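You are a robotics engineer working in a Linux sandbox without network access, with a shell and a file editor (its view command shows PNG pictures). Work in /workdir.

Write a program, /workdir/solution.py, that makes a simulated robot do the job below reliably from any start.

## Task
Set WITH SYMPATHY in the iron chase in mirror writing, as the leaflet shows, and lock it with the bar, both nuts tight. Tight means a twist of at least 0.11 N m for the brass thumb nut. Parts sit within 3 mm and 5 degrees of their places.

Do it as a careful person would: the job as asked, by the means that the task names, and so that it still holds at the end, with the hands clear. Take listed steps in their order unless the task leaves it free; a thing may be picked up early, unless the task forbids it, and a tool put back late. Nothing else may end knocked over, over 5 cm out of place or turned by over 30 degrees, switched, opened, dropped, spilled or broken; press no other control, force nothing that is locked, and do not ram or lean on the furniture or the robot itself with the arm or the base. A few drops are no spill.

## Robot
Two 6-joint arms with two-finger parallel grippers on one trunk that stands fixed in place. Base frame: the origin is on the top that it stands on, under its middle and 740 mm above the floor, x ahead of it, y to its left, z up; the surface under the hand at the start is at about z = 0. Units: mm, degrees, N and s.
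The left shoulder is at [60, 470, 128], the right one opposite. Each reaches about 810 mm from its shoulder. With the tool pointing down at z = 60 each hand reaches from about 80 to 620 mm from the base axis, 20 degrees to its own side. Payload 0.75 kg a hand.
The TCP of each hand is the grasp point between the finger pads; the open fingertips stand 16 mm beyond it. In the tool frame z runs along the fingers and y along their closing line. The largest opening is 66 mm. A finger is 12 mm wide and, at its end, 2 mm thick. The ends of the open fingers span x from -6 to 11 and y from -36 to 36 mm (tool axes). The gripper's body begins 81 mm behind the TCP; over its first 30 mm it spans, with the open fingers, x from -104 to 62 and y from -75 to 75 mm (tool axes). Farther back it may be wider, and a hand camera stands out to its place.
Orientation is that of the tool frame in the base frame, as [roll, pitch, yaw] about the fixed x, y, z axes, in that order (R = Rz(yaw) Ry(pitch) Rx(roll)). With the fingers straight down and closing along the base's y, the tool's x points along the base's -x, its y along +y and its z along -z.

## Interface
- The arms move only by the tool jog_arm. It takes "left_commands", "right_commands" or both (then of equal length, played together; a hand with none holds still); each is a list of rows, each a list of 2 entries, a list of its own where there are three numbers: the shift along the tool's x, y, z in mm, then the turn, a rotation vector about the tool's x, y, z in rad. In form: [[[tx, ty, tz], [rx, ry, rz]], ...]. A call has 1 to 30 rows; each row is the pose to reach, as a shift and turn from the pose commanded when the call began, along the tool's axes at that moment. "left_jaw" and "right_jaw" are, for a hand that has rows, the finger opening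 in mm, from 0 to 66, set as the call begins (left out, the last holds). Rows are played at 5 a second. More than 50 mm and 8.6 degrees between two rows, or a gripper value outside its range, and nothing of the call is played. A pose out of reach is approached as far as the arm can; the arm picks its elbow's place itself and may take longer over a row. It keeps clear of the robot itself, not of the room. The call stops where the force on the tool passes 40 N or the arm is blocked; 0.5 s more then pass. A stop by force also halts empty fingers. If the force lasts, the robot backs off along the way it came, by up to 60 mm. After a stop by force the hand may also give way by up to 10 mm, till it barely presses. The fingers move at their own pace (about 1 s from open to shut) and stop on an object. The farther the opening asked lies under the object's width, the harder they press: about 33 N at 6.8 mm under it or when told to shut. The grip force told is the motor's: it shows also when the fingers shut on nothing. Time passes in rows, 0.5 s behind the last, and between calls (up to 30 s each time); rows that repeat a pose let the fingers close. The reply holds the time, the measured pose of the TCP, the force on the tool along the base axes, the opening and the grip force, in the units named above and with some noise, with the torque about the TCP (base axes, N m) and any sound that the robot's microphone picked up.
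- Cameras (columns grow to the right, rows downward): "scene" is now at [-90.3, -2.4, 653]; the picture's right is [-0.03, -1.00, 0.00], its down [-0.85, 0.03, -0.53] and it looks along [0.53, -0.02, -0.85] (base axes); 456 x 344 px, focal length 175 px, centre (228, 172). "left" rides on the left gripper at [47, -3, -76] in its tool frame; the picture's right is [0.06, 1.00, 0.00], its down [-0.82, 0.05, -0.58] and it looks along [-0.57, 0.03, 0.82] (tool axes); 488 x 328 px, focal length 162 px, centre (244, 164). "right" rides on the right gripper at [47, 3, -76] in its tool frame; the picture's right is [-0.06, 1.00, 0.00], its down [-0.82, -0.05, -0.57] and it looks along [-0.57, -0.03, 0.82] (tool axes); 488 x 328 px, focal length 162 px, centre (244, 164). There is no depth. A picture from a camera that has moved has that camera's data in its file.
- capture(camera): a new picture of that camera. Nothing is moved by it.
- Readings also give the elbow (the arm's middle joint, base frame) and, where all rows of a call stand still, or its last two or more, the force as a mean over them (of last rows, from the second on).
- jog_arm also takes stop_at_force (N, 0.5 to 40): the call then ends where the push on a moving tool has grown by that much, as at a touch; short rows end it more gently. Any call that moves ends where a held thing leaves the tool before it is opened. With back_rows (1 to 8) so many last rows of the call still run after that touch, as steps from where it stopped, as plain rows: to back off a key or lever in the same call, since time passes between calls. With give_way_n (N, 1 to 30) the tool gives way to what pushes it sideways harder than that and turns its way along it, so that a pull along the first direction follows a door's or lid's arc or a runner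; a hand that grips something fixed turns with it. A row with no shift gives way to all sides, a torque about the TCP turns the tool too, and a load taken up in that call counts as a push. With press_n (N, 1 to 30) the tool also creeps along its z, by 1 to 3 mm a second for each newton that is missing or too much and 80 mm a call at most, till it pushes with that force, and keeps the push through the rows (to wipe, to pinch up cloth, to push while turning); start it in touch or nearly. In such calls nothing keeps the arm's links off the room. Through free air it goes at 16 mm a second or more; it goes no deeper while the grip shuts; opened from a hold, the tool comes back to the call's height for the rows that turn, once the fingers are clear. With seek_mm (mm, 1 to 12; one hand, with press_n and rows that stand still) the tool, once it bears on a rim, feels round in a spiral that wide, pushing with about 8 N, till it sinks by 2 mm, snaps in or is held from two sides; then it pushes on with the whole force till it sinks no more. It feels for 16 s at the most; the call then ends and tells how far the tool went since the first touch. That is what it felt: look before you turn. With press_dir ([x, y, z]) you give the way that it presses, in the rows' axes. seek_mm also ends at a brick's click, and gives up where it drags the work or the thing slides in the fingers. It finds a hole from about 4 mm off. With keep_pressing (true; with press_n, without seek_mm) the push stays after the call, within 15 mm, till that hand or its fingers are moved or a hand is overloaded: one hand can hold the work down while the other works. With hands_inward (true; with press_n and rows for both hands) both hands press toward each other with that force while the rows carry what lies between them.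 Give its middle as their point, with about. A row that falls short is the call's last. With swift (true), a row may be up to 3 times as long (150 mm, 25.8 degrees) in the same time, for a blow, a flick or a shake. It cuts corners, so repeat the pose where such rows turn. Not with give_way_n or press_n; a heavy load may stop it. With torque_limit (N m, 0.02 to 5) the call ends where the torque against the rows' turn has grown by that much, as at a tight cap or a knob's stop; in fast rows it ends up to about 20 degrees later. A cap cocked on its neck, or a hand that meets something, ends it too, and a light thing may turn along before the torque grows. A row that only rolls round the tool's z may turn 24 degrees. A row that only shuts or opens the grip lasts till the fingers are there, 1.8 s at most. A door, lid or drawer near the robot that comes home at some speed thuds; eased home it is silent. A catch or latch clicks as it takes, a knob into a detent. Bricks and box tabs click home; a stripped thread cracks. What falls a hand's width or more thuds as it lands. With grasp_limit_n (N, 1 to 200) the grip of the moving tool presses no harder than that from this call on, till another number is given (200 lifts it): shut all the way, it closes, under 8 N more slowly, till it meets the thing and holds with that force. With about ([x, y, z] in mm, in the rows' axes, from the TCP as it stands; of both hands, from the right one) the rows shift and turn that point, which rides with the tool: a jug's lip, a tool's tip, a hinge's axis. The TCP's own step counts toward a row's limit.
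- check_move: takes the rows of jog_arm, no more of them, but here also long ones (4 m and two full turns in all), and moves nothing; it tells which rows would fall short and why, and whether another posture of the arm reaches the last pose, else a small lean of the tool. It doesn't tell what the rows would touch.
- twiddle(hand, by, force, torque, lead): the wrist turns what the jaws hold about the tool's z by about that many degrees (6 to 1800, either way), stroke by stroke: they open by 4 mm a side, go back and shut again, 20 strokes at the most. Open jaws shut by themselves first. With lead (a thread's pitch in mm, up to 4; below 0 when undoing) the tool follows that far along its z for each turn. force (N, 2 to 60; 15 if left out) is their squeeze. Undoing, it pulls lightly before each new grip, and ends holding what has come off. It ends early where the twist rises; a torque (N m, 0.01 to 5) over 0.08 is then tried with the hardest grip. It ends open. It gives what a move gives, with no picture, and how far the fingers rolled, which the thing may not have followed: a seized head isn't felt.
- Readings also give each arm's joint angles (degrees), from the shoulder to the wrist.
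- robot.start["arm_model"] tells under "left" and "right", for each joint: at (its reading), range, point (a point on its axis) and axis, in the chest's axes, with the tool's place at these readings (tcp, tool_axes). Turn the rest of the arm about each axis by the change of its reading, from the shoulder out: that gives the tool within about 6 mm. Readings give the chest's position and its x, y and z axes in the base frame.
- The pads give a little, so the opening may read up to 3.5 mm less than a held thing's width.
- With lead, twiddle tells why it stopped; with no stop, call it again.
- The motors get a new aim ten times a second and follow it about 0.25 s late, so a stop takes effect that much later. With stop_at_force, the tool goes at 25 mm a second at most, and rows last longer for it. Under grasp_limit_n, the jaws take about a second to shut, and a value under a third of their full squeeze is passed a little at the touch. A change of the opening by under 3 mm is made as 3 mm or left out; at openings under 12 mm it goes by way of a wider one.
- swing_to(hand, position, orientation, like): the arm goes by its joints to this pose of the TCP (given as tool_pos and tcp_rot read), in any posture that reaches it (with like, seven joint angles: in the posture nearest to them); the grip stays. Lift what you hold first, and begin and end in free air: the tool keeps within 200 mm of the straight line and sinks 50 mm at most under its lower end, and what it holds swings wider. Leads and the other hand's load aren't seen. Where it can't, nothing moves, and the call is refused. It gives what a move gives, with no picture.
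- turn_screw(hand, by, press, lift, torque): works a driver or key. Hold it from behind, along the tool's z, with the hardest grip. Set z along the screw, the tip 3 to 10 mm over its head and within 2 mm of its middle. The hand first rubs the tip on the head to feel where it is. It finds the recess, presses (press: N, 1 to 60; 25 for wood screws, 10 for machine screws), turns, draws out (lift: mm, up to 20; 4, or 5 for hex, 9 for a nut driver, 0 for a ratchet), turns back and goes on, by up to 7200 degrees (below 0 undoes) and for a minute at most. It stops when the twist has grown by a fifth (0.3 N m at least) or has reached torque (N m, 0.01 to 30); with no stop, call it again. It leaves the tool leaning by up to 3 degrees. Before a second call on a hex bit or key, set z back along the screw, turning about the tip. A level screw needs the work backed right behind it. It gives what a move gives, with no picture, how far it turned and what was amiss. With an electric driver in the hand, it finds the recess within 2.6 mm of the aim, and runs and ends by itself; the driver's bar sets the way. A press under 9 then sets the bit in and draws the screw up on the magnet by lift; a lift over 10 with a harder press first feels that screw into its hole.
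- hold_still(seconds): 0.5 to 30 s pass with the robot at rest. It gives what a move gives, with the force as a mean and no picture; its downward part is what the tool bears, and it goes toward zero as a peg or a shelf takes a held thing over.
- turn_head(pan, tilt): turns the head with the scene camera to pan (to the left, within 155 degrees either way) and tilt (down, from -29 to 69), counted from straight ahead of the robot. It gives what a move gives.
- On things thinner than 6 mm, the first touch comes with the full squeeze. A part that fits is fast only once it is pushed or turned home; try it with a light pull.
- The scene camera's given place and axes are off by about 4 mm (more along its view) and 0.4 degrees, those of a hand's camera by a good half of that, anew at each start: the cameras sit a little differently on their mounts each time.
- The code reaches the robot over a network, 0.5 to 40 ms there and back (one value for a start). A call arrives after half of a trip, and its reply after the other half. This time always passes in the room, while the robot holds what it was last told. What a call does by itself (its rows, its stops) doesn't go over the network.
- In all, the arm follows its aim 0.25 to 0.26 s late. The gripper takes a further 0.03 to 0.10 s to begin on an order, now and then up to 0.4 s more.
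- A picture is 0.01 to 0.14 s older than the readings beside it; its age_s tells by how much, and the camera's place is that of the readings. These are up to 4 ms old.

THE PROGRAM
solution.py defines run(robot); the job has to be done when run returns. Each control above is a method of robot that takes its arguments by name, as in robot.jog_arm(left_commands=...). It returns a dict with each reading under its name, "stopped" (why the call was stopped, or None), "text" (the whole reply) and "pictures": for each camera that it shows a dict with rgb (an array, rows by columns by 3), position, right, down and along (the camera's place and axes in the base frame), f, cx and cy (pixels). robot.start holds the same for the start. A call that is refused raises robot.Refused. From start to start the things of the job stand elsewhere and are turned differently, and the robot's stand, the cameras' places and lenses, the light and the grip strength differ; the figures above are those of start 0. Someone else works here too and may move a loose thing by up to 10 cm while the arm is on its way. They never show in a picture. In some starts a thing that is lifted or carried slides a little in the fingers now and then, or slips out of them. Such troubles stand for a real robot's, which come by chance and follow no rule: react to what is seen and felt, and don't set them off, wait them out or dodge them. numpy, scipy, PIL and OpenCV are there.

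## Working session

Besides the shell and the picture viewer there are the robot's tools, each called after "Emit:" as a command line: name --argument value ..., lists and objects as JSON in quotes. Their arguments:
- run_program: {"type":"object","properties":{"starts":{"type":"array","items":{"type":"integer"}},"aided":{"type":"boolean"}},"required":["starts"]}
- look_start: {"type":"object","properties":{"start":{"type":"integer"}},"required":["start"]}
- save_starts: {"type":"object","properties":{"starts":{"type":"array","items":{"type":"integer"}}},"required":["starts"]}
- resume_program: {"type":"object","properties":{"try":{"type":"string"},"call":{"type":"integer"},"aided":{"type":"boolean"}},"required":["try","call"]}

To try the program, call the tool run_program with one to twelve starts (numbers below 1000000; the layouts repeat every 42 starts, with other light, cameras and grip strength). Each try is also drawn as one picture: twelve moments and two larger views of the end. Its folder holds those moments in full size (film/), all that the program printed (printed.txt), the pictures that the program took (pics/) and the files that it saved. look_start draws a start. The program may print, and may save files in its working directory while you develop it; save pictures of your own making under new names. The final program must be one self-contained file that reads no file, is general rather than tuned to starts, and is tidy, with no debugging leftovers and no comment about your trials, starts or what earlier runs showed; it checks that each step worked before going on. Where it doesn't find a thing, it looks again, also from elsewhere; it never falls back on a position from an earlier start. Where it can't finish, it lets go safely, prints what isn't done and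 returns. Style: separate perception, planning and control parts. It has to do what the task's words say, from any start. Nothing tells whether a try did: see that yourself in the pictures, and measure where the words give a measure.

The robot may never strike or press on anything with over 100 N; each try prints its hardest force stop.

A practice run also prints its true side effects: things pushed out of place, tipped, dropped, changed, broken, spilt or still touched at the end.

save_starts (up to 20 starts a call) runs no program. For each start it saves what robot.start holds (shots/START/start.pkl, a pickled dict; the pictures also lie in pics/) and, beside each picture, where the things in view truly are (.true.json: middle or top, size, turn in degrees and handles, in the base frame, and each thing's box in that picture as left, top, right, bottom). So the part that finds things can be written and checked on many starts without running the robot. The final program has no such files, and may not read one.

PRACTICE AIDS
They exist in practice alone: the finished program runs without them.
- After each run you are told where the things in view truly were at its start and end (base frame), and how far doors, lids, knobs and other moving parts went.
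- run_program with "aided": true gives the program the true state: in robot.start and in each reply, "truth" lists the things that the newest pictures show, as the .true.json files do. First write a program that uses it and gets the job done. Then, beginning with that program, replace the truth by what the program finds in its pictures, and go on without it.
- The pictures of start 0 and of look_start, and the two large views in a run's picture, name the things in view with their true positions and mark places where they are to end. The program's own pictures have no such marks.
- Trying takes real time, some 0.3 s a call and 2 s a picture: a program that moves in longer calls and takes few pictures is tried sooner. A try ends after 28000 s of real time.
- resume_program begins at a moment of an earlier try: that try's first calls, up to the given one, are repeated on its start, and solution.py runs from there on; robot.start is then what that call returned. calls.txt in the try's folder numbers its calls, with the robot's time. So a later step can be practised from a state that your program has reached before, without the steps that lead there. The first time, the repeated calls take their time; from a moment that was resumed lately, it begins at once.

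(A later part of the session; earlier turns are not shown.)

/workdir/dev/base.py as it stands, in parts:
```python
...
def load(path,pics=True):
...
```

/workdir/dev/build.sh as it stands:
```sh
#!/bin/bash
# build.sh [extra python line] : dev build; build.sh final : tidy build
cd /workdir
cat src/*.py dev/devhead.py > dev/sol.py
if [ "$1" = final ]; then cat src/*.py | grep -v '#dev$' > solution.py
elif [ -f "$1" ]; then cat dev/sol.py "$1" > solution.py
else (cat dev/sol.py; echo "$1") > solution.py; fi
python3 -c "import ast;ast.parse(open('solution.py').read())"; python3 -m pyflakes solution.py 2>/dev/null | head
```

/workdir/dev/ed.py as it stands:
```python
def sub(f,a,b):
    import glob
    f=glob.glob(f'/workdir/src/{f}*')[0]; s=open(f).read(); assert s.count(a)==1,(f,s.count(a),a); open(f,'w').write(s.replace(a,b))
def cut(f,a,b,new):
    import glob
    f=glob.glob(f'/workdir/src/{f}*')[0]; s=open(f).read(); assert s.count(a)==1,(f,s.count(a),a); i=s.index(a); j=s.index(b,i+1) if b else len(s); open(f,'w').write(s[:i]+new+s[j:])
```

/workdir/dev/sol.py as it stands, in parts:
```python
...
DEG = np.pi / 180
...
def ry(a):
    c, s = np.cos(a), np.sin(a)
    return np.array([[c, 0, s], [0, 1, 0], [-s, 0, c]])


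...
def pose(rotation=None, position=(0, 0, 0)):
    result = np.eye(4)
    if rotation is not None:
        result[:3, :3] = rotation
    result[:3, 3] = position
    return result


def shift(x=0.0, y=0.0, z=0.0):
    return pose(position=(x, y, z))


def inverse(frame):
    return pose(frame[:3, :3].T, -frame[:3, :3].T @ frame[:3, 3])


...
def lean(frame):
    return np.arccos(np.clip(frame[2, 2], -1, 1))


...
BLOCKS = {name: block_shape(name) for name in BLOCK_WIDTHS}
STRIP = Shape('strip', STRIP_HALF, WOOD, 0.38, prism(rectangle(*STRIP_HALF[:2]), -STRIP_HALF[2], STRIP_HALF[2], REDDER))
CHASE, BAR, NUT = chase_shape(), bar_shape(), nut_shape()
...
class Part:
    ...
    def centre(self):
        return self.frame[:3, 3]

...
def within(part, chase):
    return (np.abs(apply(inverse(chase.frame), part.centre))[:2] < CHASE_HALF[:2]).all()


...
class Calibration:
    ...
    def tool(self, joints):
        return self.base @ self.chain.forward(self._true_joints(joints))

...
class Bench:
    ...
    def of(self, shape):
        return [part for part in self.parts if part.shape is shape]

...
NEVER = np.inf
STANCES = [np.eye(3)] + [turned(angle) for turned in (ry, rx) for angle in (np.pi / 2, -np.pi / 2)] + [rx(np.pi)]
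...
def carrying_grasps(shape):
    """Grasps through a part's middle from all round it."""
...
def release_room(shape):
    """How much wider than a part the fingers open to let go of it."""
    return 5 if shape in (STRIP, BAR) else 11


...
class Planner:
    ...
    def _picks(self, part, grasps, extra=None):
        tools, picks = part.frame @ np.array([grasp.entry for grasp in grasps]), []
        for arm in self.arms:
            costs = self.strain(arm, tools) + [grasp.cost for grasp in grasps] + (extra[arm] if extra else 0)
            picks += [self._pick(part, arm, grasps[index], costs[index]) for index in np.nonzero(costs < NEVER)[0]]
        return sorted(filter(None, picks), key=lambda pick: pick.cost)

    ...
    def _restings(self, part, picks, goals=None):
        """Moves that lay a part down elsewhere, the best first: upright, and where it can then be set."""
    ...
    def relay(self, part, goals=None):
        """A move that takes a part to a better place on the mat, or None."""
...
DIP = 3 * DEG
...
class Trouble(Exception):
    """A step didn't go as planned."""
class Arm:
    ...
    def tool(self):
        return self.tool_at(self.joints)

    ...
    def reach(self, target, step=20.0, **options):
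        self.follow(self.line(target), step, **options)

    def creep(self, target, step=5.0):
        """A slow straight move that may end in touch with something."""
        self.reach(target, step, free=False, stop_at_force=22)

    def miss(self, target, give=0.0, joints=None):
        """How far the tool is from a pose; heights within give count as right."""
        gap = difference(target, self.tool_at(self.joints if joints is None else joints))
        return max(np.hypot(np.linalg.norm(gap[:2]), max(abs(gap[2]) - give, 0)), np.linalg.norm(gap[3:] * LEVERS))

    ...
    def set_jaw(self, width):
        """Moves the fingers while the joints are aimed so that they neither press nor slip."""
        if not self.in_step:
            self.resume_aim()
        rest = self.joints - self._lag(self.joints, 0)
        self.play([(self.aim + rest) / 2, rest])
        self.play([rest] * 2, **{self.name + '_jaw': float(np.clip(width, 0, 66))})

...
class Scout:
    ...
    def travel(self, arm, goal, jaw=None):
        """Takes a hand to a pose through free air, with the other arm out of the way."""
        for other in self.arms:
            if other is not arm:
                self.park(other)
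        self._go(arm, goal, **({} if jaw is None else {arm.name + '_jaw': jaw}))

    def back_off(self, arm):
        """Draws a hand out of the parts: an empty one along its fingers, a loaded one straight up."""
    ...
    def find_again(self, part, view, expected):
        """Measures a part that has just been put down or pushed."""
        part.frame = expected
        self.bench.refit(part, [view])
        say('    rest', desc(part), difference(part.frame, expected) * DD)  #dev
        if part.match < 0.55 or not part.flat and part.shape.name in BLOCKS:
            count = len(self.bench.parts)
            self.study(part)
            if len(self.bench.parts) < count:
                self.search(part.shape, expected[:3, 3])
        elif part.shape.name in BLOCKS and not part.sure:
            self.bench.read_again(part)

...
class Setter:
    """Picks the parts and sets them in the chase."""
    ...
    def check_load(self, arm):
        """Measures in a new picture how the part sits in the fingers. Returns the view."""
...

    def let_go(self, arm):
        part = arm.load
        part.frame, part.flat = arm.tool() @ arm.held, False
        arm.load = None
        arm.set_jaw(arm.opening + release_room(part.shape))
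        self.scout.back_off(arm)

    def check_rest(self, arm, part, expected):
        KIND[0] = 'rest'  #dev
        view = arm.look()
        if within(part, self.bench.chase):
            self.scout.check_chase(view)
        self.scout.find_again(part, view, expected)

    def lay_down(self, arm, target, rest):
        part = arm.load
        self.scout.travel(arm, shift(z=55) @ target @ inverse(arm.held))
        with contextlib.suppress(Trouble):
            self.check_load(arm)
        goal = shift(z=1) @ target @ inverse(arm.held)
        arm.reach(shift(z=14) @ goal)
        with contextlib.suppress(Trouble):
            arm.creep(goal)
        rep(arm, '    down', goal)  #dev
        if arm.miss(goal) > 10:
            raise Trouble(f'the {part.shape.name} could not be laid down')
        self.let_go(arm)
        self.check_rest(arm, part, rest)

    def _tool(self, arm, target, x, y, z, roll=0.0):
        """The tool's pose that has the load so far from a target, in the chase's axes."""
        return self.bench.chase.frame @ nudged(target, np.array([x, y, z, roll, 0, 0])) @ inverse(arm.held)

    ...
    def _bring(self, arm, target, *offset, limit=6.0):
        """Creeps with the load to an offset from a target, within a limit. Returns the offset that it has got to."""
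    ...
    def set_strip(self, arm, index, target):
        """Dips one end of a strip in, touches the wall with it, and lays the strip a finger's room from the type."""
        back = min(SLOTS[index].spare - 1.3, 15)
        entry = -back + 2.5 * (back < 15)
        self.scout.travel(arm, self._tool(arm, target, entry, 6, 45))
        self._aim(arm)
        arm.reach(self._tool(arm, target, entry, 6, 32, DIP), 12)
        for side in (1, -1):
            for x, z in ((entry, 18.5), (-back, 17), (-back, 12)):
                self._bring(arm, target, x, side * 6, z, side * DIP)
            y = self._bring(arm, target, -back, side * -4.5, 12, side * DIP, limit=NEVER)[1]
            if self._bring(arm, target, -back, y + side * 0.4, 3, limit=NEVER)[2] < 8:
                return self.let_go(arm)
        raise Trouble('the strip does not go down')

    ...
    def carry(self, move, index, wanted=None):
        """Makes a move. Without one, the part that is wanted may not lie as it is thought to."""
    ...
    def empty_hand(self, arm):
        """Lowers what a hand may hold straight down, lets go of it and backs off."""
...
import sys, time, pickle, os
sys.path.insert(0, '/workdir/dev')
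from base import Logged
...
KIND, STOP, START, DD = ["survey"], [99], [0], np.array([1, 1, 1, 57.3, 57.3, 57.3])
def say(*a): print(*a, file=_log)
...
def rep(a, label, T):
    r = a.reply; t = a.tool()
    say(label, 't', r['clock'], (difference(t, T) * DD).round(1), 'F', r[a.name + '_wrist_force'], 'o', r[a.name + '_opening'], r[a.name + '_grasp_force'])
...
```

```bash
cd /workdir; for s in 138 139 140 141; do echo == $s; sed -n '/INJECT/,$p' runs/032_start$s/dev.txt | grep -E "INJECT|inject|move|shut|down|rest|TROUBLE|prop|HOME|study|bring|search" | cut -c1-150; done
```

```text
== 138
INJECT roll
move 6 strip(-49.1,-376.9,17.4) y-135 t90 m0.83 g208 v7F right cost 12.2 open 27 tilt 0 roll 0 [ -48.85 -320.07   20.24]
    shut t 107.2 [-0.3  0.6  0.3 -0.   0.2 -0.2] F [0.3, 1.0, 0.0] o 12.8 33.1
    down t 114.5 [ 0.3 -0.7 -0.5 -0.3 -0.1 -0.1] F [1.4, -0.8, 1.4] o 12.8 33.0
    rest strip(-46.2,-320.2,17.4) y120 t0 m0.45 g5 v1F? [-0.21  4.84 -0.    0.01  0.01  0.42]
study strip(-46.2,-320.2,17.4) y120 t0 m0.45 g5 v1F?
INJECT roll
move 6 strip(60.0,329.0,17.4) y14 t90 m0.88 g207 v7F left cost 12.2 open 27 tilt 0 roll 0 [ 92.   319.31  20.24]
    shut t 137.1 [-0.6 -0.4 -0.6  0.   0.3 -0.1] F [0.2, -1.1, -0.8] o 12.8 32.7
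    down t 145.0 [ 0.1 -0.1  0.2  0.1 -0.2 -0.2] F [0.8, -0.2, 1.3] o 12.8 32.9
    rest strip(91.4,322.1,17.4) y-89 t0 m0.49 g6 v1F? [-0.57 -2.87  0.    0.    0.    0.83]
study strip(91.4,322.1,17.4) y-89 t0 m0.49 g6 v1F?
move 6 strip(91.4,311.6,17.4) y-89 t0 m0.90 g139 v4F left cost 0.3 open 28 tilt 0 roll 0 direct
    shut t 163.7 [-0.2  0.1 -0.2  0.1  0.3  0.1] F [1.1, -1.0, 0.5] o 12.8 33.1
    bring[-15.    6.   18.5] t 171.3 [ 0.3  0.3 -0.1  0.3  0.1  0. ] F [0.5, -0.7, 1.3] o 12.8 32.7
    bring[-15   6  17] t 172.5 [-0.   0.7 -1.1  0.2  0.1  0. ] F [3.8, -4.8, -0.9] o 12.8 33.5
    bring[-15   6  12] t 173.9 [-0.2  1.4 -1.   0.2 -0.   0. ] F [-0.9, 0.1, 1.4] o 12.8 33.0
    bring[-15.   -4.5  12. ] t 175.2 [-0.2  3.2 -0.8  0.7  0.2 -0.1] F [-3.4, 8.0, 0.2] o 12.8 33.0
    bring[-15.   -0.7   3. ] t 176.9 [ 0.7  0.7 -1.5  0.2  0.1 -0.1] F [3.4, -5.2, -2.0] o 12.8 33.1
    rest strip(-41.7,-0.4,23.7) y-0 t0 m0.85 g25 v1F [-0.66 -0.67 -0.   -0.   -0.   -0.05]
    rest strip(-42.0,-0.5,23.7) y-0 t0 m0.91 g44 v1F [-0.29 -0.06 -0.   -0.   -0.   -0.01]
    prop 68 22
    rest strip(-28.1,0.4,23.7) y-1 t0 m0.87 g40 v1F [-1.52  0.21 -0.    0.   -0.   -0.96]
    rest strip(-28.2,0.3,23.7) y-1 t0 m0.89 g27 v1F [-0.04 -0.14 -0.   -0.   -0.   -0.06]
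    rest strip(-24.0,0.8,23.7) y-2 t0 m0.91 g39 v1F [ 2.54  0.48 -0.   -0.   -0.01 -2.21]
move 6 strip(-24.0,0.8,23.7) y-2 t0 m0.91 g39 v1F left cost 0.6 open 28 tilt 0 roll 0 direct
    shut t 208.9 [ 0.9 -0.8  0.9 -0.5 -0.2 -0.2] F [2.3, -3.8, 0.6] o 12.8 32.6
    bring[-15.    6.   18.5] t 215.0 [-0.2 -0.1  0.5  0.1  0.1  0. ] F [-0.4, -0.4, 1.0] o 12.8 33.2
    bring[-15   6  17] t 215.9 [-0.2 -0.1  0.2 -0.  -0.   0. ] F [0.7, -0.7, 1.2] o 12.8 32.7
    bring[-15   6  12] t 217.1 [-0.9 -0.2  0.7 -0.   0.1 -0.1] F [0.1, 0.2, 0.6] o 12.8 32.8
    bring[-15.   -4.5  12. ] t 218.5 [ 1.1  5.2 -0.5  0.7  0.3 -0.2] F [-4.4, 11.2, 0.8] o 12.8 32.9
    bring[-15.    1.3   3. ] t 220.2 [-0.4  0.1 -0.9  0.1  0.3 -0.1] F [2.8, -6.2, -0.8] o 12.8 32.9
    rest strip(-42.2,1.5,23.7) y-1 t0 m0.88 g27 v1F [-0.27 -0.32 -0.   -0.    0.   -0.57]
    rest strip(-42.5,1.1,23.7) y-1 t0 m0.88 g43 v1F [-0.35 -0.4  -0.    0.   -0.    0.03]
    prop 64 21
    rest strip(-26.1,0.6,23.7) y-0 t0 m0.86 g36 v1F [ 0.34  0.19 -0.   -0.   -0.   -0.13]
HOME 6 strip [ 0.32  0.15 -0.   -0.   -0.   -0.14] t 235.8 cpu 22
== 139
INJECT roll
move 6 strip(7.1,-304.8,17.4) y84 t90 m0.92 g256 v7F right cost 12.1 open 27 tilt 0 roll 0 [  20.15 -270.07   20.24]
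    shut t 124.7 [-0.2  0.7 -0.3  0.3  0.   0. ] F [0.9, 1.3, 1.4] o 12.9 33.2
    down t 131.9 [-0.7  0.1 -0.6 -0.  -0.2  0. ] F [0.6, -0.1, 1.4] o 12.9 33.4
    rest strip(21.8,-273.9,20.4) y123 t4 m0.65 g14 v1 [-1.16  1.14  3.02 -3.59  1.74  2.92]
INJECT roll
move 6 strip(103.8,279.2,17.4) y-0 t90 m0.93 g269 v7F left cost 12.1 open 27 tilt 0 roll 0 [ 69.   269.31  20.24]
    shut t 148.4 [ 0.5  2.  -0.6 -0.1  0.3  0.2] F [-1.7, 0.5, 0.3] o 12.9 32.5
    down t 156.2 [ 1.   0.   0.1  0.  -0.1 -0.1] F [0.4, 0.6, 1.6] o 12.9 32.9
    rest strip(69.0,268.8,17.5) y-89 t13 m0.44 g4 v1? [  0.02  -6.21   0.14 -13.09  -1.12   0.76]
study strip(69.0,268.8,17.5) y-89 t13 m0.44 g4 v1?
move 6 strip(70.9,260.8,17.4) y-90 t0 m0.90 g161 v4F left cost 0.3 open 28 tilt 0 roll 0 direct
    shut t 178.2 [-0.1  0.1 -0.5  0.2  0.2  0. ] F [-0.2, 0.6, 0.9] o 12.9 33.1
    bring[-15.    6.   18.5] t 185.9 [ 0.6 -0.5 -0.2 -0.1  0.1  0.2] F [0.3, -0.8, 1.8] o 12.9 33.1
    bring[-15   6  17] t 186.9 [-0.2  0.5 -2.1  0.1 -0.  -0. ] F [1.9, -4.5, -1.0] o 12.9 32.6
    bring[-15   6  12] t 188.2 [-1.   1.6 -2.   0.1 -0.  -0. ] F [-1.1, 1.0, 0.3] o 12.9 32.9
    bring[-15.   -4.5  12. ] t 189.6 [-0.5  3.3 -2.3  0.6  0.2  0. ] F [-3.9, 10.4, 0.4] o 12.9 32.6
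    bring[-15.   -0.6   3. ] t 191.2 [-0.7  0.6 -2.8  0.4  0.2 -0.3] F [4.2, -5.4, -0.8] o 12.9 33.1
    rest strip(-42.6,-1.0,23.7) y-0 t0 m0.83 g24 v1F [ 0.01 -1.34 -0.   -0.    0.   -0.38]
    rest strip(-42.8,-0.8,23.7) y-0 t0 m0.93 g49 v1F [-0.24  0.24  0.    0.   -0.    0.09]
    prop 65 25
    rest strip(-25.5,0.4,23.7) y-0 t0 m0.88 g38 v1F [ 1.21  0.09 -0.   -0.   -0.   -0.43]
HOME 6 strip [ 1.16  0.01 -0.   -0.   -0.   -0.42] t 206.9 cpu 24
== 140
INJECT roll
move 6 strip(72.8,-351.0,17.4) y85 t90 m0.92 g242 v7F right cost 12.4 open 27 tilt 0 roll 0 [ -25.85 -245.07   20.24]
    shut t 95.5 [-1.4  0.3  0.6  0.2  0.4 -0. ] F [0.6, 1.2, -0.2] o 12.9 32.0
    down t 102.6 [ 0.7  0.   1.5  0.2 -0.2 -0. ] F [-0.2, 0.6, 1.9] o 12.9 31.8
    rest strip(-18.7,-246.4,18.5) y121 t4 m0.63 g14 v1 [ 4.35  3.63  1.12 -4.34 -0.5   1.14]
INJECT roll
move 6 strip(59.9,342.9,17.4) y-5 t90 m0.87 g229 v7F left cost 12.1 open 27 tilt 0 roll 0 [ 69.   294.31  20.24]
    shut t 120.8 [ 0.3 -0.  -0.   0.3 -0.6 -0.1] F [2.6, -0.2, 0.2] o 12.9 32.5
    down t 128.5 [-0.6 -0.3  0.   0.1 -0.2 -0.2] F [0.3, 0.3, 1.5] o 12.9 31.7
    rest strip(69.5,295.7,17.4) y-90 t0 m0.40 g1 v1F? [ 0.51 -4.28  0.    0.   -0.    0.32]
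study strip(69.5,295.7,17.4) y-90 t0 m0.40 g1 v1F?
move 6 strip(69.5,285.6,17.4) y-89 t0 m0.83 g114 v4F left cost 0.3 open 28 tilt 0 roll 0 direct
    shut t 148.8 [-0.5  0.1 -0.2  0.1  0.4  0.2] F [-0.7, 0.6, 0.4] o 12.9 31.7
    bring[-15.    6.   18.5] t 156.2 [ 0.  -0.3  0.1  0.1  0.1 -0.2] F [0.3, -0.1, 1.7] o 12.9 32.4
    bring[-15   6  17] t 157.4 [-0.3  0.  -0.9  0.   0.1  0.1] F [2.4, -4.4, -0.1] o 12.9 31.7
    bring[-15   6  12] t 158.7 [ 0.3 -0.4 -1.6  0.1  0.  -0. ] F [-1.5, 1.6, 0.0] o 12.9 32.4
    bring[-15.   -4.5  12. ] t 160.1 [ 0.7  2.7 -0.9  0.6  0.1 -0.1] F [-3.1, 10.3, 0.9] o 12.9 32.3
    bring[-15.   -1.3   3. ] t 161.8 [ 1.  -0.4 -0.8  0.3  0.4 -0.1] F [2.0, -5.2, -1.3] o 12.9 31.6
    rest strip(-41.0,-1.8,23.7) y-0 t0 m0.80 g22 v1F [-0.08 -0.5  -0.   -0.    0.   -0.31]
    rest strip(-41.3,-1.0,23.7) y-0 t0 m0.88 g41 v1F [-0.35  0.75 -0.    0.   -0.    0.08]
    prop 58 19
    rest strip(-25.5,0.7,23.7) y-1 t0 m0.84 g33 v1F [ 1.17  0.39 -0.   -0.   -0.   -0.77]
HOME 6 strip [ 1.11  0.32 -0.   -0.   -0.   -0.76] t 178.1 cpu 20
== 141
INJECT roll
move 6 strip(44.8,-289.7,17.4) y-2 t90 m0.89 g200 v7F right cost 12.4 open 27 tilt 0 roll 0 [  -2.85 -295.07   20.24]
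    shut t 110.7 [-0.3 -0.3 -1.1  0.2 -0.   0.1] F [-1.1, -0.2, 0.1] o 13.0 21.5
    down t 118.7 [ 1.  -0.9  0.2 -0.3 -0.4 -0.1] F [-2.2, -0.8, 1.0] o 13.0 21.7
    rest strip(2.6,-298.9,19.6) y124 t7 m0.59 g11 v1 [ 2.56  1.12  2.19 -6.98 -0.08  3.74]
INJECT roll
move 6 strip(69.8,382.1,17.4) y88 t90 m0.79 g186 v7F left cost 12.2 open 27 tilt 0 roll 0 [ 46.   319.31  20.24]
    shut t 135.9 [ 1.2  0.2  0.8 -0.  -0.5 -0.2] F [2.0, 0.2, -0.3] o 13.0 21.6
    down t 144.7 [-0.4 -0.2  0.4 -0.1 -0.4 -0.1] F [-0.1, 0.6, 3.5] o 13.0 21.7
    rest strip(40.8,320.0,17.4) y-91 t0 m0.36 g-0 v1F? [-5.18 -4.98  0.    0.    0.   -0.65]
study strip(40.8,320.0,17.4) y-91 t0 m0.36 g-0 v1F?
move 6 strip(42.5,308.9,17.4) y-91 t0 m0.84 g110 v4F left cost 0.1 open 28 tilt 0 roll 0 direct
    shut t 166.9 [-0.8  0.3  0.   0.  -0.3 -0. ] F [2.6, 0.4, 0.2] o 13.0 22.0
search strip [19.35 99.6  91.97]
TROUBLE the left arm was stopped: stopped in row 6 (left hand): the held thing left the tool; the commanded pose is now the measured one
move 6 strip(52.0,168.0,17.4) y96 t0 m0.85 g139 v5F left cost 1.2 open 28 tilt 0 roll 0 direct
    shut t 195.8 [-0.3 -1.1  0.8  0.3 -0.1  0.1] F [-0.8, -0.1, -0.2] o 12.0 22.3
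TROUBLE the strip lies on another face than it seemed to
move 6 strip(2.6,-298.9,19.6) y124 t7 m0.59 g11 v1 right cost 4.4 open 28 tilt 21 roll 0 direct
search strip [   2.56 -298.88   19.59]
TROUBLE the strip was not where it had been seen
move 6 strip(-5.2,-288.7,17.4) y120 t0 m0.87 g161 v5F right cost 4.5 open 28 tilt 24 roll 0 direct
    shut t 236.3 [-1.1 -1.2 -1.6  0.2  0.5 -0.3] F [-1.0, 0.2, -0.8] o 13.0 22.5
    bring[-15.    6.   18.5] t 244.9 [-0.6 -2.4 -0.8 -0.4  0.2 -0. ] F [-0.2, 0.1, 0.5] o 13.0 22.0
    bring[-15   6  17] t 245.8 [-0.6 -2.2 -1.  -0.3  0.1 -0.1] F [0.3, 1.1, 1.0] o 13.0 21.7
    bring[-15   6  12] t 246.8 [-1.3 -2.2 -1.3 -0.2  0.2  0. ] F [0.5, 1.1, 0.2] o 13.0 22.1
    bring[-15.   -4.5  12. ] t 248.3 [-6.4  2.3 -0.4  0.5 -0.1  1.1] F [6.2, 17.4, -0.8] o 13.0 22.2
    bring[-15.   -1.7   3. ] t 250.3 [-5.7 -0.6 -1.1 -0.1  0.4  0.5] F [-3.5, -5.2, 1.8] o 13.0 21.5
    rest strip(-50.6,-0.4,23.7) y1 t0 m0.83 g24 v1F [-2.94  1.63 -0.    0.    0.    1.25]
    rest strip(-50.8,-0.5,23.7) y1 t0 m0.88 g47 v1F [-0.21 -0.15 -0.   -0.   -0.    0.16]
    prop 69 28
    rest strip(-28.0,0.3,23.7) y-2 t0 m0.88 g37 v1F [-1.38 -0.01 -0.   -0.   -0.   -1.68]
    rest strip(-28.0,0.0,23.7) y-2 t0 m0.90 g25 v1F [ 0.04 -0.3  -0.   -0.   -0.    0.08]
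    rest strip(-26.2,0.3,23.7) y-2 t0 m0.88 g37 v1F [ 0.31  0.04 -0.   -0.   -0.   -2.01]
    rest strip(-26.3,0.2,23.7) y-2 t0 m0.90 g25 v1F [-0.02 -0.17 -0.   -0.   -0.    0.18]
    rest strip(-21.8,2.3,23.7) y-3 t0 m0.84 g27 v1F [ 4.72  1.99 -0.   -0.   -0.   -3.49]
move 6 strip(-21.8,2.3,23.7) y-3 t0 m0.84 g27 v1F left cost 0.2 open 28 tilt 0 roll 0 direct
    shut t 295.8 [ 0.2 -1.  -0.3 -0.   0.3  0.1] F [1.4, -1.2, -0.4] o 13.0 22.0
    bring[-15.    6.   18.5] t 302.1 [-0.3 -1.3 -0.2 -0.2 -0.1  0. ] F [-0.5, 0.9, 1.6] o 13.0 21.6
    bring[-15   6  17] t 303.0 [-0.2 -1.1  0.3 -0.3 -0.1  0. ] F [-0.2, -0.2, 1.0] o 13.0 22.5
    bring[-15   6  12] t 304.1 [ 0.2 -1.5  0.7 -0.3 -0.2  0. ] F [0.2, -0.3, 0.6] o 13.0 22.0
    bring[-15.   -4.5  12. ] t 305.6 [2.1 5.3 0.  0.5 0.2 0.4] F [-4.0, 9.7, 0.7] o 13.0 22.0
    bring[-15.    1.4   3. ] t 307.2 [ 0.6 -0.2 -0.1  0.1  0.1  0.2] F [2.2, -3.6, -1.3] o 13.0 21.9
    rest strip(-40.6,-1.4,23.7) y-0 t0 m0.87 g26 v1F [ 0.81 -2.63 -0.   -0.    0.   -0.05]
    rest strip(-40.6,-0.9,23.7) y0 t0 m0.91 g43 v1F [ 0.03  0.46 -0.    0.   -0.    0.13]
    prop 68 25
    rest strip(-26.6,0.3,23.7) y-1 t0 m0.87 g37 v1F [-0.1  -0.02 -0.   -0.   -0.   -1.04]
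    rest strip(-26.5,0.4,23.7) y-1 t0 m0.88 g24 v1F [ 0.07  0.17 -0.   -0.   -0.    0.12]
    rest strip(-24.3,0.2,23.7) y-2 t0 m0.89 g36 v1F [ 2.24 -0.05 -0.    0.   -0.   -1.75]
HOME 6 strip [ 2.22 -0.08 -0.    0.   -0.   -1.75] t 331.6 cpu 27
```

```bash
cd /workdir; python3 - <<'EOF'
import sys; sys.path.insert(0,'/workdir/dev')
from ed import *
sub('80',"if part.match < 0.55 or not part.flat and part.shape.name in BLOCKS:","if part.match < 0.55 or not (part.flat or within(part, self.bench.chase)):")
sub('80',"""            y = self._bring(arm, target, -back, side * -4.5, 12, side * DIP, limit=NEVER)[1]
            if self._bring(arm, target, -back, y + side * 0.4, 3, limit=NEVER)[2] < 8:
""","""            reached = NEVER
            for y in (-0.3, -2.6, -4.9, -7):
                before, reached = reached, side * self._bring(arm, target, -back, side * y, 12, side * DIP, limit=NEVER)[1]
                if before - reached < 1.2:
                    break
            if self._bring(arm, target, -back, side * (reached + 0.4), 3, limit=NEVER)[2] < 8:
""")
cut('80',"    def let_go(self, arm):","    def check_rest(",'''    def let_go(self, arm, aside=()):
        part = arm.load
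        part.frame, part.flat = arm.tool() @ arm.held, False
        arm.load = None
        arm.set_jaw(arm.opening + release_room(part.shape))
        if len(aside):
            arm.reach(shift(*aside) @ arm.tool(), 4, free=False)
        self.scout.back_off(arm)

''')
cut('80',"    def lay_down(self, arm, target, rest):","    def _tool(",'''    def lay_down(self, arm, target, rest):
        """Lays the load on the mat. A long part that is to roll over is stood on its edge and pushed on by a finger."""
        part, rolls = arm.load, arm.load.shape in (STRIP, BAR) and lean(target) > 30 * DEG
        self.scout.travel(arm, shift(z=55) @ target @ inverse(arm.held))
        with contextlib.suppress(Trouble):
            self.check_load(arm)
        goal = shift(z=-2 if rolls else 1) @ target @ inverse(arm.held)
        arm.reach(shift(z=14) @ goal)
        with contextlib.suppress(Trouble):
            arm.creep(goal)
        rep(arm, '    down', goal)  #dev
        if arm.miss(goal) > 10:
            raise Trouble(f'the {part.shape.name} could not be laid down')
        self.let_go(arm, 2 * (rest - target)[:2, 3] if rolls else ())
        self.check_rest(arm, part, rest)

''')
EOF
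cat > dev/x_roll.py <<'EOF'

_work = Setter.work
def work(self):
    self.rolls = 99
    for part in self.bench.of(STRIP) + self.bench.of(BAR):
        say('INJECT roll')
        try:
            if part.shape is STRIP:
                part.frame = part.frame @ pose(ry(np.pi / 2))
                self.carry(self.planner.relay(part), 6, part)
        except Trouble as t:
            say('inject failed', t)
            for arm in self.scout.arms: self.empty_hand(arm)
    self.rolls = 0
    START[0], STOP[0] = 6, 7
    _work(self)
Setter.work = work
Setter.faults = lambda self: []
Setter.push_strip = Setter.mark_set
EOF
dev/build.sh dev/x_roll.py
```

```text
(no output)
```

Emit:
run_program --starts '[138,141]' --aided true

```text
start 138: the program ran to its end; ended at 206 s after 189 calls; force stops 0; side effects: none; picture: runs/033_start138/film.png
truly, at the start (base frame, mm): iron chase middle [298.0, 35.0, 26.0], turned -90.0 degrees; butterfly block middle [182.0, 1.0, 18.0], turned -37.0 degrees; letter w block middle [284.0, 327.0, 23.0], turned -4.0 degrees; letter i block middle [450.0, 56.0, 23.0], turned 161.0 degrees; letter t block middle [410.0, 177.0, 23.0], turned 34.0 degrees; letter h block middle [168.0, -220.0, 12.0], turned 107.0 degrees; butterfly block middle [269.0, 467.0, 12.0], turned 15.0 degrees; letter s block middle [327.0, 309.0, 23.0], turned -30.0 degrees; letter y block middle [419.0, -343.0, 23.0], turned -42.0 degrees; letter m block middle [168.0, 195.0, 15.0], turned -76.0 degrees; letter p block middle [183.0, -53.0, 17.0], turned 72.0 degrees; letter a block middle [170.0, 349.0, 12.0], turned 68.0 degrees; letter t block middle [435.0, -282.0, 23.0], turned 134.0 degrees; letter h block middle [215.0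, 295.0, 23.0], turned -133.0 degrees; letter y block middle [217.0, -140.0, 23.0], turned 55.0 degrees; spacing strip middle [400.0, 364.0, 18.0], turned -78.0 degrees
truly, at the end (base frame, mm): iron chase middle [297.0, 35.0, 26.0], turned -90.0 degrees; butterfly block middle [182.0, 1.0, 18.0], turned -37.0 degrees; letter w block middle [284.0, 327.0, 23.0], turned -4.0 degrees; letter i block middle [450.0, 56.0, 23.0], turned 161.0 degrees; letter t block middle [410.0, 177.0, 23.0], turned 34.0 degrees; letter h block middle [168.0, -220.0, 12.0], turned 107.0 degrees; butterfly block middle [269.0, 467.0, 12.0], turned 15.0 degrees; letter s block middle [327.0, 309.0, 23.0], turned -30.0 degrees; letter y block middle [419.0, -343.0, 23.0], turned -42.0 degrees; letter m block middle [168.0, 195.0, 15.0], turned -76.0 degrees; letter p block middle [183.0, -53.0, 17.0], turned 72.0 degrees; letter a block middle [170.0, 349.0, 12.0], turned 68.0 degrees; letter t block middle [435.0, -282.0, 23.0], turned 134.0 degrees; letter h block middle [215.0, 295.0, 23.0], turned -133.0 degrees; letter y block middle [217.0, -140.0, 23.0], turned 55.0 degrees; spacing strip middle [433.0, 360.0, 18.0], turned -179.0 degrees
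Not in place: butterfly, W, I, T, H, butterfly, S, Y, M, P, A, T, H, Y, strip, bar, nut, nut

start 141: the program ran to its end; ended at 216 s after 178 calls; force stops 0; side effects: none; picture: runs/033_start141/film.png
truly, at the start (base frame, mm): iron chase middle [297.0, 135.0, 26.0], turned -90.0 degrees; butterfly block middle [173.0, 13.0, 15.0], turned 87.0 degrees; letter w block middle [264.0, 444.0, 23.0], turned 130.0 degrees; letter i block middle [338.0, -68.0, 23.0], turned -85.0 degrees; letter t block middle [332.0, 312.0, 23.0], turned -126.0 degrees; letter h block middle [150.0, 47.0, 12.0], turned 179.0 degrees; butterfly block middle [266.0, 549.0, 19.0], turned 58.0 degrees; letter s block middle [237.0, 376.0, 23.0], turned -52.0 degrees; letter y block middle [434.0, -159.0, 23.0], turned -126.0 degrees; letter m block middle [434.0, 365.0, 23.0], turned 90.0 degrees; letter p block middle [158.0, 106.0, 12.0], turned -20.0 degrees; letter a block middle [202.0, 460.0, 23.0], turned 175.0 degrees; letter t block middle [321.0, -243.0, 23.0], turned 114.0 degrees; letter h block middle [253.0, 331.0, 23.0], turned 116.0 degrees; letter y block middle [244.0, -179.0, 23.0], turned 105.0 degrees; spacing strip middle [410.0, 517.0, 18.0], turned 176.0 degrees
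truly, at the end (base frame, mm): iron chase middle [297.0, 135.0, 26.0], turned -90.0 degrees; butterfly block middle [173.0, 13.0, 15.0], turned 87.0 degrees; letter w block middle [264.0, 444.0, 23.0], turned 130.0 degrees; letter i block middle [338.0, -68.0, 23.0], turned -85.0 degrees; letter t block middle [332.0, 312.0, 23.0], turned -126.0 degrees; letter h block middle [150.0, 47.0, 12.0], turned 179.0 degrees; butterfly block middle [266.0, 549.0, 19.0], turned 58.0 degrees; letter s block middle [237.0, 376.0, 23.0], turned -52.0 degrees; letter y block middle [434.0, -159.0, 23.0], turned -126.0 degrees; letter m block middle [434.0, 365.0, 23.0], turned 90.0 degrees; letter p block middle [158.0, 106.0, 12.0], turned -20.0 degrees; letter a block middle [202.0, 460.0, 23.0], turned 175.0 degrees; letter t block middle [321.0, -243.0, 23.0], turned 114.0 degrees; letter h block middle [253.0, 331.0, 23.0], turned 116.0 degrees; letter y block middle [244.0, -179.0, 23.0], turned 105.0 degrees; spacing strip middle [383.0, 459.0, 18.0], turned 0.0 degrees
Not in place: butterfly, W, I, T, H, butterfly, S, Y, M, P, A, T, H, Y, strip, bar, nut, nut
```

```bash
cd /workdir; for s in 138 141; do echo == $s; sed -n '/INJECT/,$p' runs/033_start$s/dev.txt | grep -E "INJECT|inject|move|shut|down|rest|TROUBLE|prop|HOME|study|  ->|bring|search" | cut -c1-150; done
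```

```text
== 138
INJECT roll
move 6 strip(-49.2,-376.9,17.4) y-139 t90 m0.84 g224 v7F right cost 12.2 open 27 tilt 0 roll 0 [ -48.85 -320.07   20.24]
    shut t 113.5 [-0.9  0.9  0.2  0.1 -0.1 -0.2] F [0.2, 0.2, -0.1] o 12.8 33.3
    down t 120.8 [ 0.6  0.2  1.7 -0.1  0.1 -0.3] F [0.3, 0.5, 1.9] o 12.8 32.4
    rest strip(-46.9,-319.4,17.9) y122 t10 m0.56 g13 v1 [-0.9   5.64  0.45  6.79  7.29  2.32]
study strip(-46.9,-319.4,17.9) y122 t10 m0.56 g13 v1
   -> strip(-50.8,-321.0,18.3) y121 t15 m0.34 g-17 v4? strip(-51.7,-311.0,17.4) y120 t0 m0.83 g129 v4F
INJECT roll
move 6 strip(59.9,329.0,17.4) y13 t90 m0.89 g202 v7F left cost 12.2 open 27 tilt 0 roll 0 [ 92.   319.31  20.24]
    shut t 146.6 [ 0.4 -0.3  0.8  0.   0.1  0.1] F [-1.1, 0.0, -0.4] o 12.8 32.9
    down t 154.5 [ 0.8  0.2  1.4 -0.3  0.   0.3] F [-2.2, 1.4, 6.7] o 12.8 33.1
    rest strip(93.4,323.7,17.4) y-89 t0 m0.92 g32 v1F [ 1.43 -1.31 -0.    0.   -0.    0.9 ]
INJECT roll
move 6 strip(93.4,323.7,17.4) y-89 t0 m0.92 g32 v1F left cost 0.3 open 28 tilt 0 roll 0 direct
    shut t 171.2 [-0.6 -0.1  0.  -0.1  0.3 -0. ] F [-1.5, 0.2, 0.3] o 11.9 33.3
TROUBLE the strip lies on another face than it seemed to
move 6 strip(-51.7,-311.0,17.4) y120 t0 m0.83 g129 v4F right cost 1.1 open 28 tilt 12 roll 0 direct
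    shut t 184.5 [ 0.4  0.3  0.7 -0.3 -0.   0.1] F [-0.3, 0.1, 0.4] o 12.8 33.1
    bring[-15.    6.   18.5] t 193.0 [ 0.2 -0.9 -0.9 -0.1  0.   0.2] F [0.9, 0.4, 0.5] o 12.8 33.2
    bring[-15   6  17] t 193.9 [-0.1 -1.2 -1.6 -0.3  0.1  0.1] F [-2.5, -3.9, 0.0] o 12.8 33.0
    bring[-15   6  12] t 195.0 [-0.3 -1.1 -1.6 -0.2  0.1 -0. ] F [-0.7, -0.7, 0.5] o 12.8 33.2
    bring[-15.   -0.3  12. ] t 196.5 [ 0.2  0.1 -1.6 -0.4  0.3  0. ] F [2.9, 6.9, -0.2] o 12.8 33.0
    bring[-15.   -2.6  12. ] t 197.4 [-0.6  1.6 -0.9 -0.1  0.2  0.3] F [3.5, 9.1, -1.4] o 12.8 33.1
    bring[-15.   -0.7   3. ] t 199.1 [-0.1 -0.1 -0.   0.1  0.3  0. ] F [-2.9, -6.6, -0.2] o 12.8 32.9
    rest strip(-43.0,-0.2,23.7) y-0 t0 m0.90 g30 v1F [-1.08  0.23 -0.    0.   -0.   -0.14]
HOME 6 strip [-16.24  -0.49   0.     0.    -0.    -0.14] t 203.5 cpu 21
== 141
INJECT roll
move 6 strip(44.8,-289.7,17.4) y-0 t90 m0.89 g224 v7F right cost 12.4 open 27 tilt 0 roll 0 [  -2.85 -295.07   20.24]
    shut t 114.3 [-0.6 -0.3  0.5 -0.2  0.3 -0.5] F [-0.9, -1.7, -0.5] o 13.0 21.9
    down t 122.6 [-0.3 -0.3  1.8  0.2 -0.1  0.2] F [-0.5, -0.1, 5.2] o 13.0 21.7
    rest strip(-0.2,-294.8,16.7) y120 t10 m0.55 g12 v1 [-0.16  5.16 -0.67  8.22  5.15  0.17]
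study strip(-0.2,-294.8,16.7) y120 t10 m0.55 g12 v1
   -> strip(0.8,-294.7,16.9) y120 t23 m0.39 g-1 v4? strip(-6.8,-288.1,17.4) y120 t0 m0.89 g150 v4F
INJECT roll
move 6 strip(69.9,382.1,17.4) y87 t90 m0.78 g179 v7F left cost 12.2 open 27 tilt 0 roll 0 [ 46.   319.31  20.24]
    shut t 145.6 [ 0.1 -0.9  0.7 -0.1 -0.1  0.4] F [2.4, -0.7, 0.2] o 13.0 22.0
    down t 154.6 [ 0.1  0.4  3.5 -0.  -0.5 -0.2] F [-1.9, 1.6, 6.9] o 13.0 21.0
    rest strip(45.3,324.3,17.4) y-91 t0 m0.87 g28 v1F [-0.71 -0.73 -0.    0.    0.   -0.89]
INJECT roll
move 6 strip(45.3,324.3,17.4) y-91 t0 m0.87 g28 v1F left cost 0.1 open 28 tilt 0 roll 0 direct
    shut t 168.9 [-1.  -0.8  0.7 -0.1  0.2  0.1] F [-1.0, -0.2, -0.1] o 12.0 22.3
TROUBLE the strip lies on another face than it seemed to
move 6 strip(-6.8,-288.1,17.4) y120 t0 m0.89 g150 v4F right cost 4.4 open 28 tilt 24 roll 0 direct
    shut t 192.3 [-0.5  0.3  0.  -0.3  0.3 -0.2] F [0.1, -0.7, -0.7] o 13.0 22.3
    bring[-15.    6.   18.5] t 200.3 [-0.9 -1.6 -1.7 -0.4  0.2 -0.2] F [1.6, 4.3, -1.5] o 13.0 22.2
    bring[-15   6  17] t 201.7 [-0.1 -0.4 -1.7 -0.1 -0.  -0.1] F [-3.3, -7.0, -1.0] o 13.0 22.2
    bring[-15   6  12] t 202.8 [-0.5 -0.3 -1.1 -0.1  0.1 -0.2] F [-0.5, -1.1, 2.4] o 13.0 22.2
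    bring[-15.   -0.3  12. ] t 204.4 [-1.8  0.  -3.7 -0.2  0.1 -0. ] F [2.6, 9.1, -0.5] o 13.0 22.3
    bring[-15.   -2.6  12. ] t 205.3 [-2.9  0.2 -3.1  0.2 -0.2  0.2] F [4.7, 11.9, -1.8] o 13.0 21.9
    bring[-15.   -4.9  12. ] t 206.5 [-3.7  2.3  0.2  0.1  0.   0.4] F [-0.3, 3.1, -2.5] o 13.0 22.1
    bring[-15.   -2.2   3. ] t 208.5 [-3.7  0.9  0.1 -0.   0.1  0.1] F [-3.4, -6.6, -0.1] o 13.0 22.4
    rest strip(-44.6,-1.1,23.7) y-0 t0 m0.85 g27 v1F [ 0.94  0.09 -0.    0.    0.   -0.37]
HOME 6 strip [-17.81  -1.24   0.     0.     0.    -0.37] t 213.3 cpu 24
```

```bash
cd /workdir; python3 - <<'EOF'
import sys; sys.path.insert(0,'/workdir/dev')
from ed import *
sub('80',"goal = shift(z=-2 if rolls else 1)","goal = shift(z=-4 if rolls else 1)")
EOF
cat > dev/x_roll.py <<'EOF'

_work = Setter.work
def work(self):
    self.rolls, start = 99, int(os.getcwd().split('start')[-1])
    strips = sorted(self.bench.of(STRIP), key=lambda p: p.centre[1] * (-1) ** start)
    for part in strips[:1] + self.bench.of(BAR):
        say('INJECT roll')
        STANCES[0] = ry(np.pi / 2)
        try:
            move = next(filter(self.planner._workable, self.planner._restings(part, self.planner._picks(part, [g for g in carrying_grasps(part.shape) if g.width == 2 * part.shape.half[0]])[:60])), None)
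            STANCES[0] = np.eye(3)
            self.carry(move, 6, part)
        except Trouble as t:
            say('inject failed', t)
            for arm in self.scout.arms: self.empty_hand(arm)
    self.rolls = 0
    self.bench.parts.remove(strips[1])
    START[0], STOP[0] = 6, 7
    _work(self)
    self.filled = [None] * 19
    START[0], STOP[0] = 16, 17
    _work(self)
Setter.work = work
Setter.faults = lambda self: []
Setter.push_strip = Setter.mark_set
EOF
dev/build.sh dev/x_roll.py
```

```text
(no output)
```

Emit:
run_program --starts '[142,143,144,145]' --aided true

```text
start 142: the program ran to its end; ended at 510 s after 388 calls; force stops 0; side effects: none; picture: runs/034_start142/film.png
truly, at the start (base frame, mm): iron chase middle [298.0, 35.0, 26.0], turned -90.0 degrees; butterfly block middle [261.0, -382.0, 17.0], turned 3.0 degrees; letter w block middle [245.0, 324.0, 23.0], turned -91.0 degrees; letter i block middle [464.0, -63.0, 23.0], turned -135.0 degrees; letter t block middle [423.0, 280.0, 23.0], turned 82.0 degrees; letter h block middle [175.0, -311.0, 12.0], turned 103.0 degrees; butterfly block middle [298.0, 424.0, 23.0], turned -122.0 degrees; letter s block middle [202.0, 273.0, 23.0], turned -163.0 degrees; letter y block middle [368.0, -391.0, 11.0], turned -64.0 degrees; letter m block middle [317.0, 190.0, 23.0], turned -123.0 degrees; letter p block middle [157.0, 6.0, 12.0], turned 144.0 degrees; letter a block middle [211.0, 401.0, 23.0], turned -105.0 degrees; letter t block middle [315.0, -300.0, 23.0], turned 139.0 degrees; letter h block middle [327.0, 281.0, 23.0], turned -118.0 degrees; letter y block middle [214.0, -223.0, 23.0], turned 3.0 degrees; spacing strip middle [363.0, 351.0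, 18.0], turned 179.0 degrees
truly, at the end (base frame, mm): iron chase middle [297.0, 35.0, 26.0], turned -90.0 degrees; butterfly block middle [261.0, -382.0, 16.0], turned 3.0 degrees; letter w block middle [245.0, 324.0, 23.0], turned -91.0 degrees; letter i block middle [464.0, -63.0, 23.0], turned -135.0 degrees; letter t block middle [423.0, 280.0, 23.0], turned 82.0 degrees; letter h block middle [175.0, -311.0, 12.0], turned 103.0 degrees; butterfly block middle [298.0, 424.0, 23.0], turned -122.0 degrees; letter s block middle [202.0, 273.0, 23.0], turned -162.0 degrees; letter y block middle [368.0, -391.0, 11.0], turned -64.0 degrees; letter m block middle [317.0, 190.0, 23.0], turned -123.0 degrees; letter p block middle [157.0, 6.0, 12.0], turned 144.0 degrees; letter a block middle [211.0, 401.0, 23.0], turned -105.0 degrees; letter t block middle [315.0, -300.0, 23.0], turned 139.0 degrees; letter h block middle [327.0, 281.0, 23.0], turned -119.0 degrees; letter y block middle [214.0, -223.0, 23.0], turned 3.0 degrees; spacing strip middle [363.0, 351.0, 18.0], turned 179.0 degrees
Stopped: the bar could not be set
Not in place: butterfly, W, I, T, H, butterfly, strip, S, Y, M, P, A, T, H, Y, strip, bar, nut, nut

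start 143: the program ran to its end; ended at 199 s after 171 calls; force stops 0; side effects: none; picture: runs/034_start143/film.png
truly, at the start (base frame, mm): iron chase middle [297.0, 235.0, 26.0], turned -90.0 degrees; butterfly block middle [165.0, 96.0, 12.0], turned 150.0 degrees; letter w block middle [212.0, 543.0, 23.0], turned 91.0 degrees; letter i block middle [293.0, 81.0, 23.0], turned -68.0 degrees; letter t block middle [352.0, 429.0, 23.0], turned 131.0 degrees; letter h block middle [247.0, 19.0, 23.0], turned -89.0 degrees; butterfly block middle [274.0, 618.0, 23.0], turned 101.0 degrees; letter s block middle [399.0, 377.0, 23.0], turned 174.0 degrees; letter y block middle [341.0, -130.0, 23.0], turned -113.0 degrees; letter m block middle [301.0, 489.0, 23.0], turned 144.0 degrees; letter p block middle [279.0, -108.0, 23.0], turned 25.0 degrees; letter a block middle [172.0, 626.0, 12.0], turned -147.0 degrees; letter t block middle [319.0, -23.0, 23.0], turned -61.0 degrees; letter h block middle [330.0, 373.0, 23.0], turned -96.0 degrees; letter y block middle [165.0, -71.0, 12.0], turned 161.0 degrees; spacing strip middle [400.0, 590.0, 18.0], turned 61.0 degrees
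truly, at the end (base frame, mm): iron chase middle [297.0, 235.0, 26.0], turned -90.0 degrees; butterfly block middle [165.0, 96.0, 12.0], turned 150.0 degrees; letter w block middle [212.0, 543.0, 23.0], turned 91.0 degrees; letter t block middle [352.0, 429.0, 23.0], turned 131.0 degrees; letter h block middle [247.0, 19.0, 23.0], turned -89.0 degrees; butterfly block middle [274.0, 618.0, 23.0], turned 101.0 degrees; letter s block middle [399.0, 377.0, 23.0], turned 174.0 degrees; letter y block middle [341.0, -130.0, 23.0], turned -113.0 degrees; letter m block middle [301.0, 489.0, 23.0], turned 144.0 degrees; letter p block middle [279.0, -108.0, 23.0], turned 25.0 degrees; letter a block middle [172.0, 626.0, 12.0], turned -147.0 degrees; letter t block middle [319.0, -23.0, 23.0], turned -61.0 degrees; letter h block middle [330.0, 373.0, 23.0], turned -96.0 degrees; letter y block middle [165.0, -71.0, 12.0], turned 161.0 degrees; spacing strip middle [298.0, 235.0, 24.0], turned -90.0 degrees; spacing strip middle [478.0, -88.0, 18.0], turned 86.0 degrees
Not in place: butterfly, W, I, T, H, butterfly, strip, S, Y, M, P, A, T, H, Y, strip, nut, nut

start 144: the program ran to its end; ended at 221 s after 183 calls; force stops 0; side effects: none; picture: runs/034_start144/film.png
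truly, at the start (base frame, mm): iron chase middle [297.0, 235.0, 26.0], turned -90.0 degrees; butterfly block middle [177.0, -15.0, 12.0], turned 101.0 degrees; letter w block middle [202.0, 536.0, 23.0], turned 121.0 degrees; letter i block middle [468.0, 34.0, 23.0], turned -61.0 degrees; letter t block middle [423.0, 374.0, 23.0], turned 131.0 degrees; letter h block middle [162.0, 79.0, 12.0], turned -82.0 degrees; butterfly block middle [254.0, 596.0, 23.0], turned 128.0 degrees; letter s block middle [426.0, 494.0, 23.0], turned 81.0 degrees; letter y block middle [382.0, -157.0, 23.0], turned 91.0 degrees; letter m block middle [360.0, 473.0, 23.0], turned -40.0 degrees; letter p block middle [171.0, 151.0, 12.0], turned -30.0 degrees; letter a block middle [187.0, 592.0, 18.0], turned 124.0 degrees; letter t block middle [389.0, -27.0, 23.0], turned 116.0 degrees; letter h block middle [348.0, 379.0, 23.0], turned -155.0 degrees; letter y block middle [203.0, -157.0, 23.0], turned 82.0 degrees; spacing strip middle [438.0, 593.0, 18.0], turned -148.0 degrees
truly, at the end (base frame, mm): iron chase middle [297.0, 235.0, 26.0], turned -90.0 degrees; butterfly block middle [177.0, -15.0, 12.0], turned 101.0 degrees; letter w block middle [202.0, 536.0, 23.0], turned 121.0 degrees; letter i block middle [468.0, 34.0, 23.0], turned -61.0 degrees; letter t block middle [423.0, 374.0, 23.0], turned 131.0 degrees; letter h block middle [162.0, 79.0, 12.0], turned -82.0 degrees; butterfly block middle [254.0, 596.0, 23.0], turned 128.0 degrees; letter s block middle [426.0, 494.0, 23.0], turned 81.0 degrees; letter y block middle [382.0, -157.0, 23.0], turned 91.0 degrees; letter m block middle [360.0, 473.0, 23.0], turned -40.0 degrees; letter p block middle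 [171.0, 151.0, 12.0], turned -30.0 degrees; letter a block middle [187.0, 592.0, 18.0], turned 124.0 degrees; letter t block middle [389.0, -27.0, 23.0], turned 116.0 degrees; letter h block middle [348.0, 379.0, 23.0], turned -155.0 degrees; letter y block middle [203.0, -157.0, 23.0], turned 82.0 degrees; spacing strip middle [438.0, 593.0, 18.0], turned -148.0 degrees
Not in place: butterfly, W, I, T, H, butterfly, strip, S, Y, M, P, A, T, H, Y, strip, nut, nut

start 145: the program ran to its end; ended at 236 s after 207 calls; force stops 0; side effects: none; picture: runs/034_start145/film.png
truly, at the start (base frame, mm): iron chase middle [298.0, 235.0, 26.0], turned -90.0 degrees; butterfly block middle [254.0, -64.0, 23.0], turned 103.0 degrees; letter w block middle [189.0, 498.0, 19.0], turned -48.0 degrees; letter i block middle [441.0, 193.0, 23.0], turned -96.0 degrees; letter t block middle [429.0, 501.0, 23.0], turned 140.0 degrees; letter h block middle [170.0, -133.0, 12.0], turned 150.0 degrees; butterfly block middle [148.0, 610.0, 12.0], turned 54.0 degrees; letter s block middle [180.0, 290.0, 9.0], turned 177.0 degrees; letter y block middle [429.0, -114.0, 23.0], turned -49.0 degrees; letter m block middle [398.0, 352.0, 23.0], turned -2.0 degrees; letter p block middle [164.0, 103.0, 12.0], turned -108.0 degrees; letter a block middle [283.0, 605.0, 23.0], turned 71.0 degrees; letter t block middle [320.0, -3.0, 23.0], turned -126.0 degrees; letter h block middle [269.0, 434.0, 23.0], turned -176.0 degrees; letter y block middle [230.0, -178.0, 18.0], turned 139.0 degrees; spacing strip middle [433.0, 600.0, 18.0], turned 11.0 degrees
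truly, at the end (base frame, mm): iron chase middle [298.0, 235.0, 26.0], turned -90.0 degrees; butterfly block middle [254.0, -64.0, 23.0], turned 103.0 degrees; letter w block middle [189.0, 498.0, 19.0], turned -47.0 degrees; letter i block middle [441.0, 193.0, 23.0], turned -96.0 degrees; letter h block middle [170.0, -133.0, 12.0], turned 150.0 degrees; butterfly block middle [148.0, 610.0, 12.0], turned 54.0 degrees; letter s block middle [180.0, 290.0, 9.0], turned 177.0 degrees; letter y block middle [429.0, -114.0, 23.0], turned -49.0 degrees; letter m block middle [398.0, 352.0, 23.0], turned -2.0 degrees; letter p block middle [164.0, 103.0, 12.0], turned -108.0 degrees; letter a block middle [283.0, 605.0, 23.0], turned 71.0 degrees; letter t block middle [320.0, -3.0, 23.0], turned -126.0 degrees; letter h block middle [269.0, 434.0, 23.0], turned -176.0 degrees; letter y block middle [230.0, -178.0, 18.0], turned 139.0 degrees; spacing strip middle [299.0, 234.0, 24.0], turned -90.0 degrees; spacing strip middle [385.0, -55.0, 18.0], turned -90.0 degrees
Not in place: butterfly, W, I, T, H, butterfly, strip, S, Y, M, P, A, T, H, Y, strip, nut, nut
```

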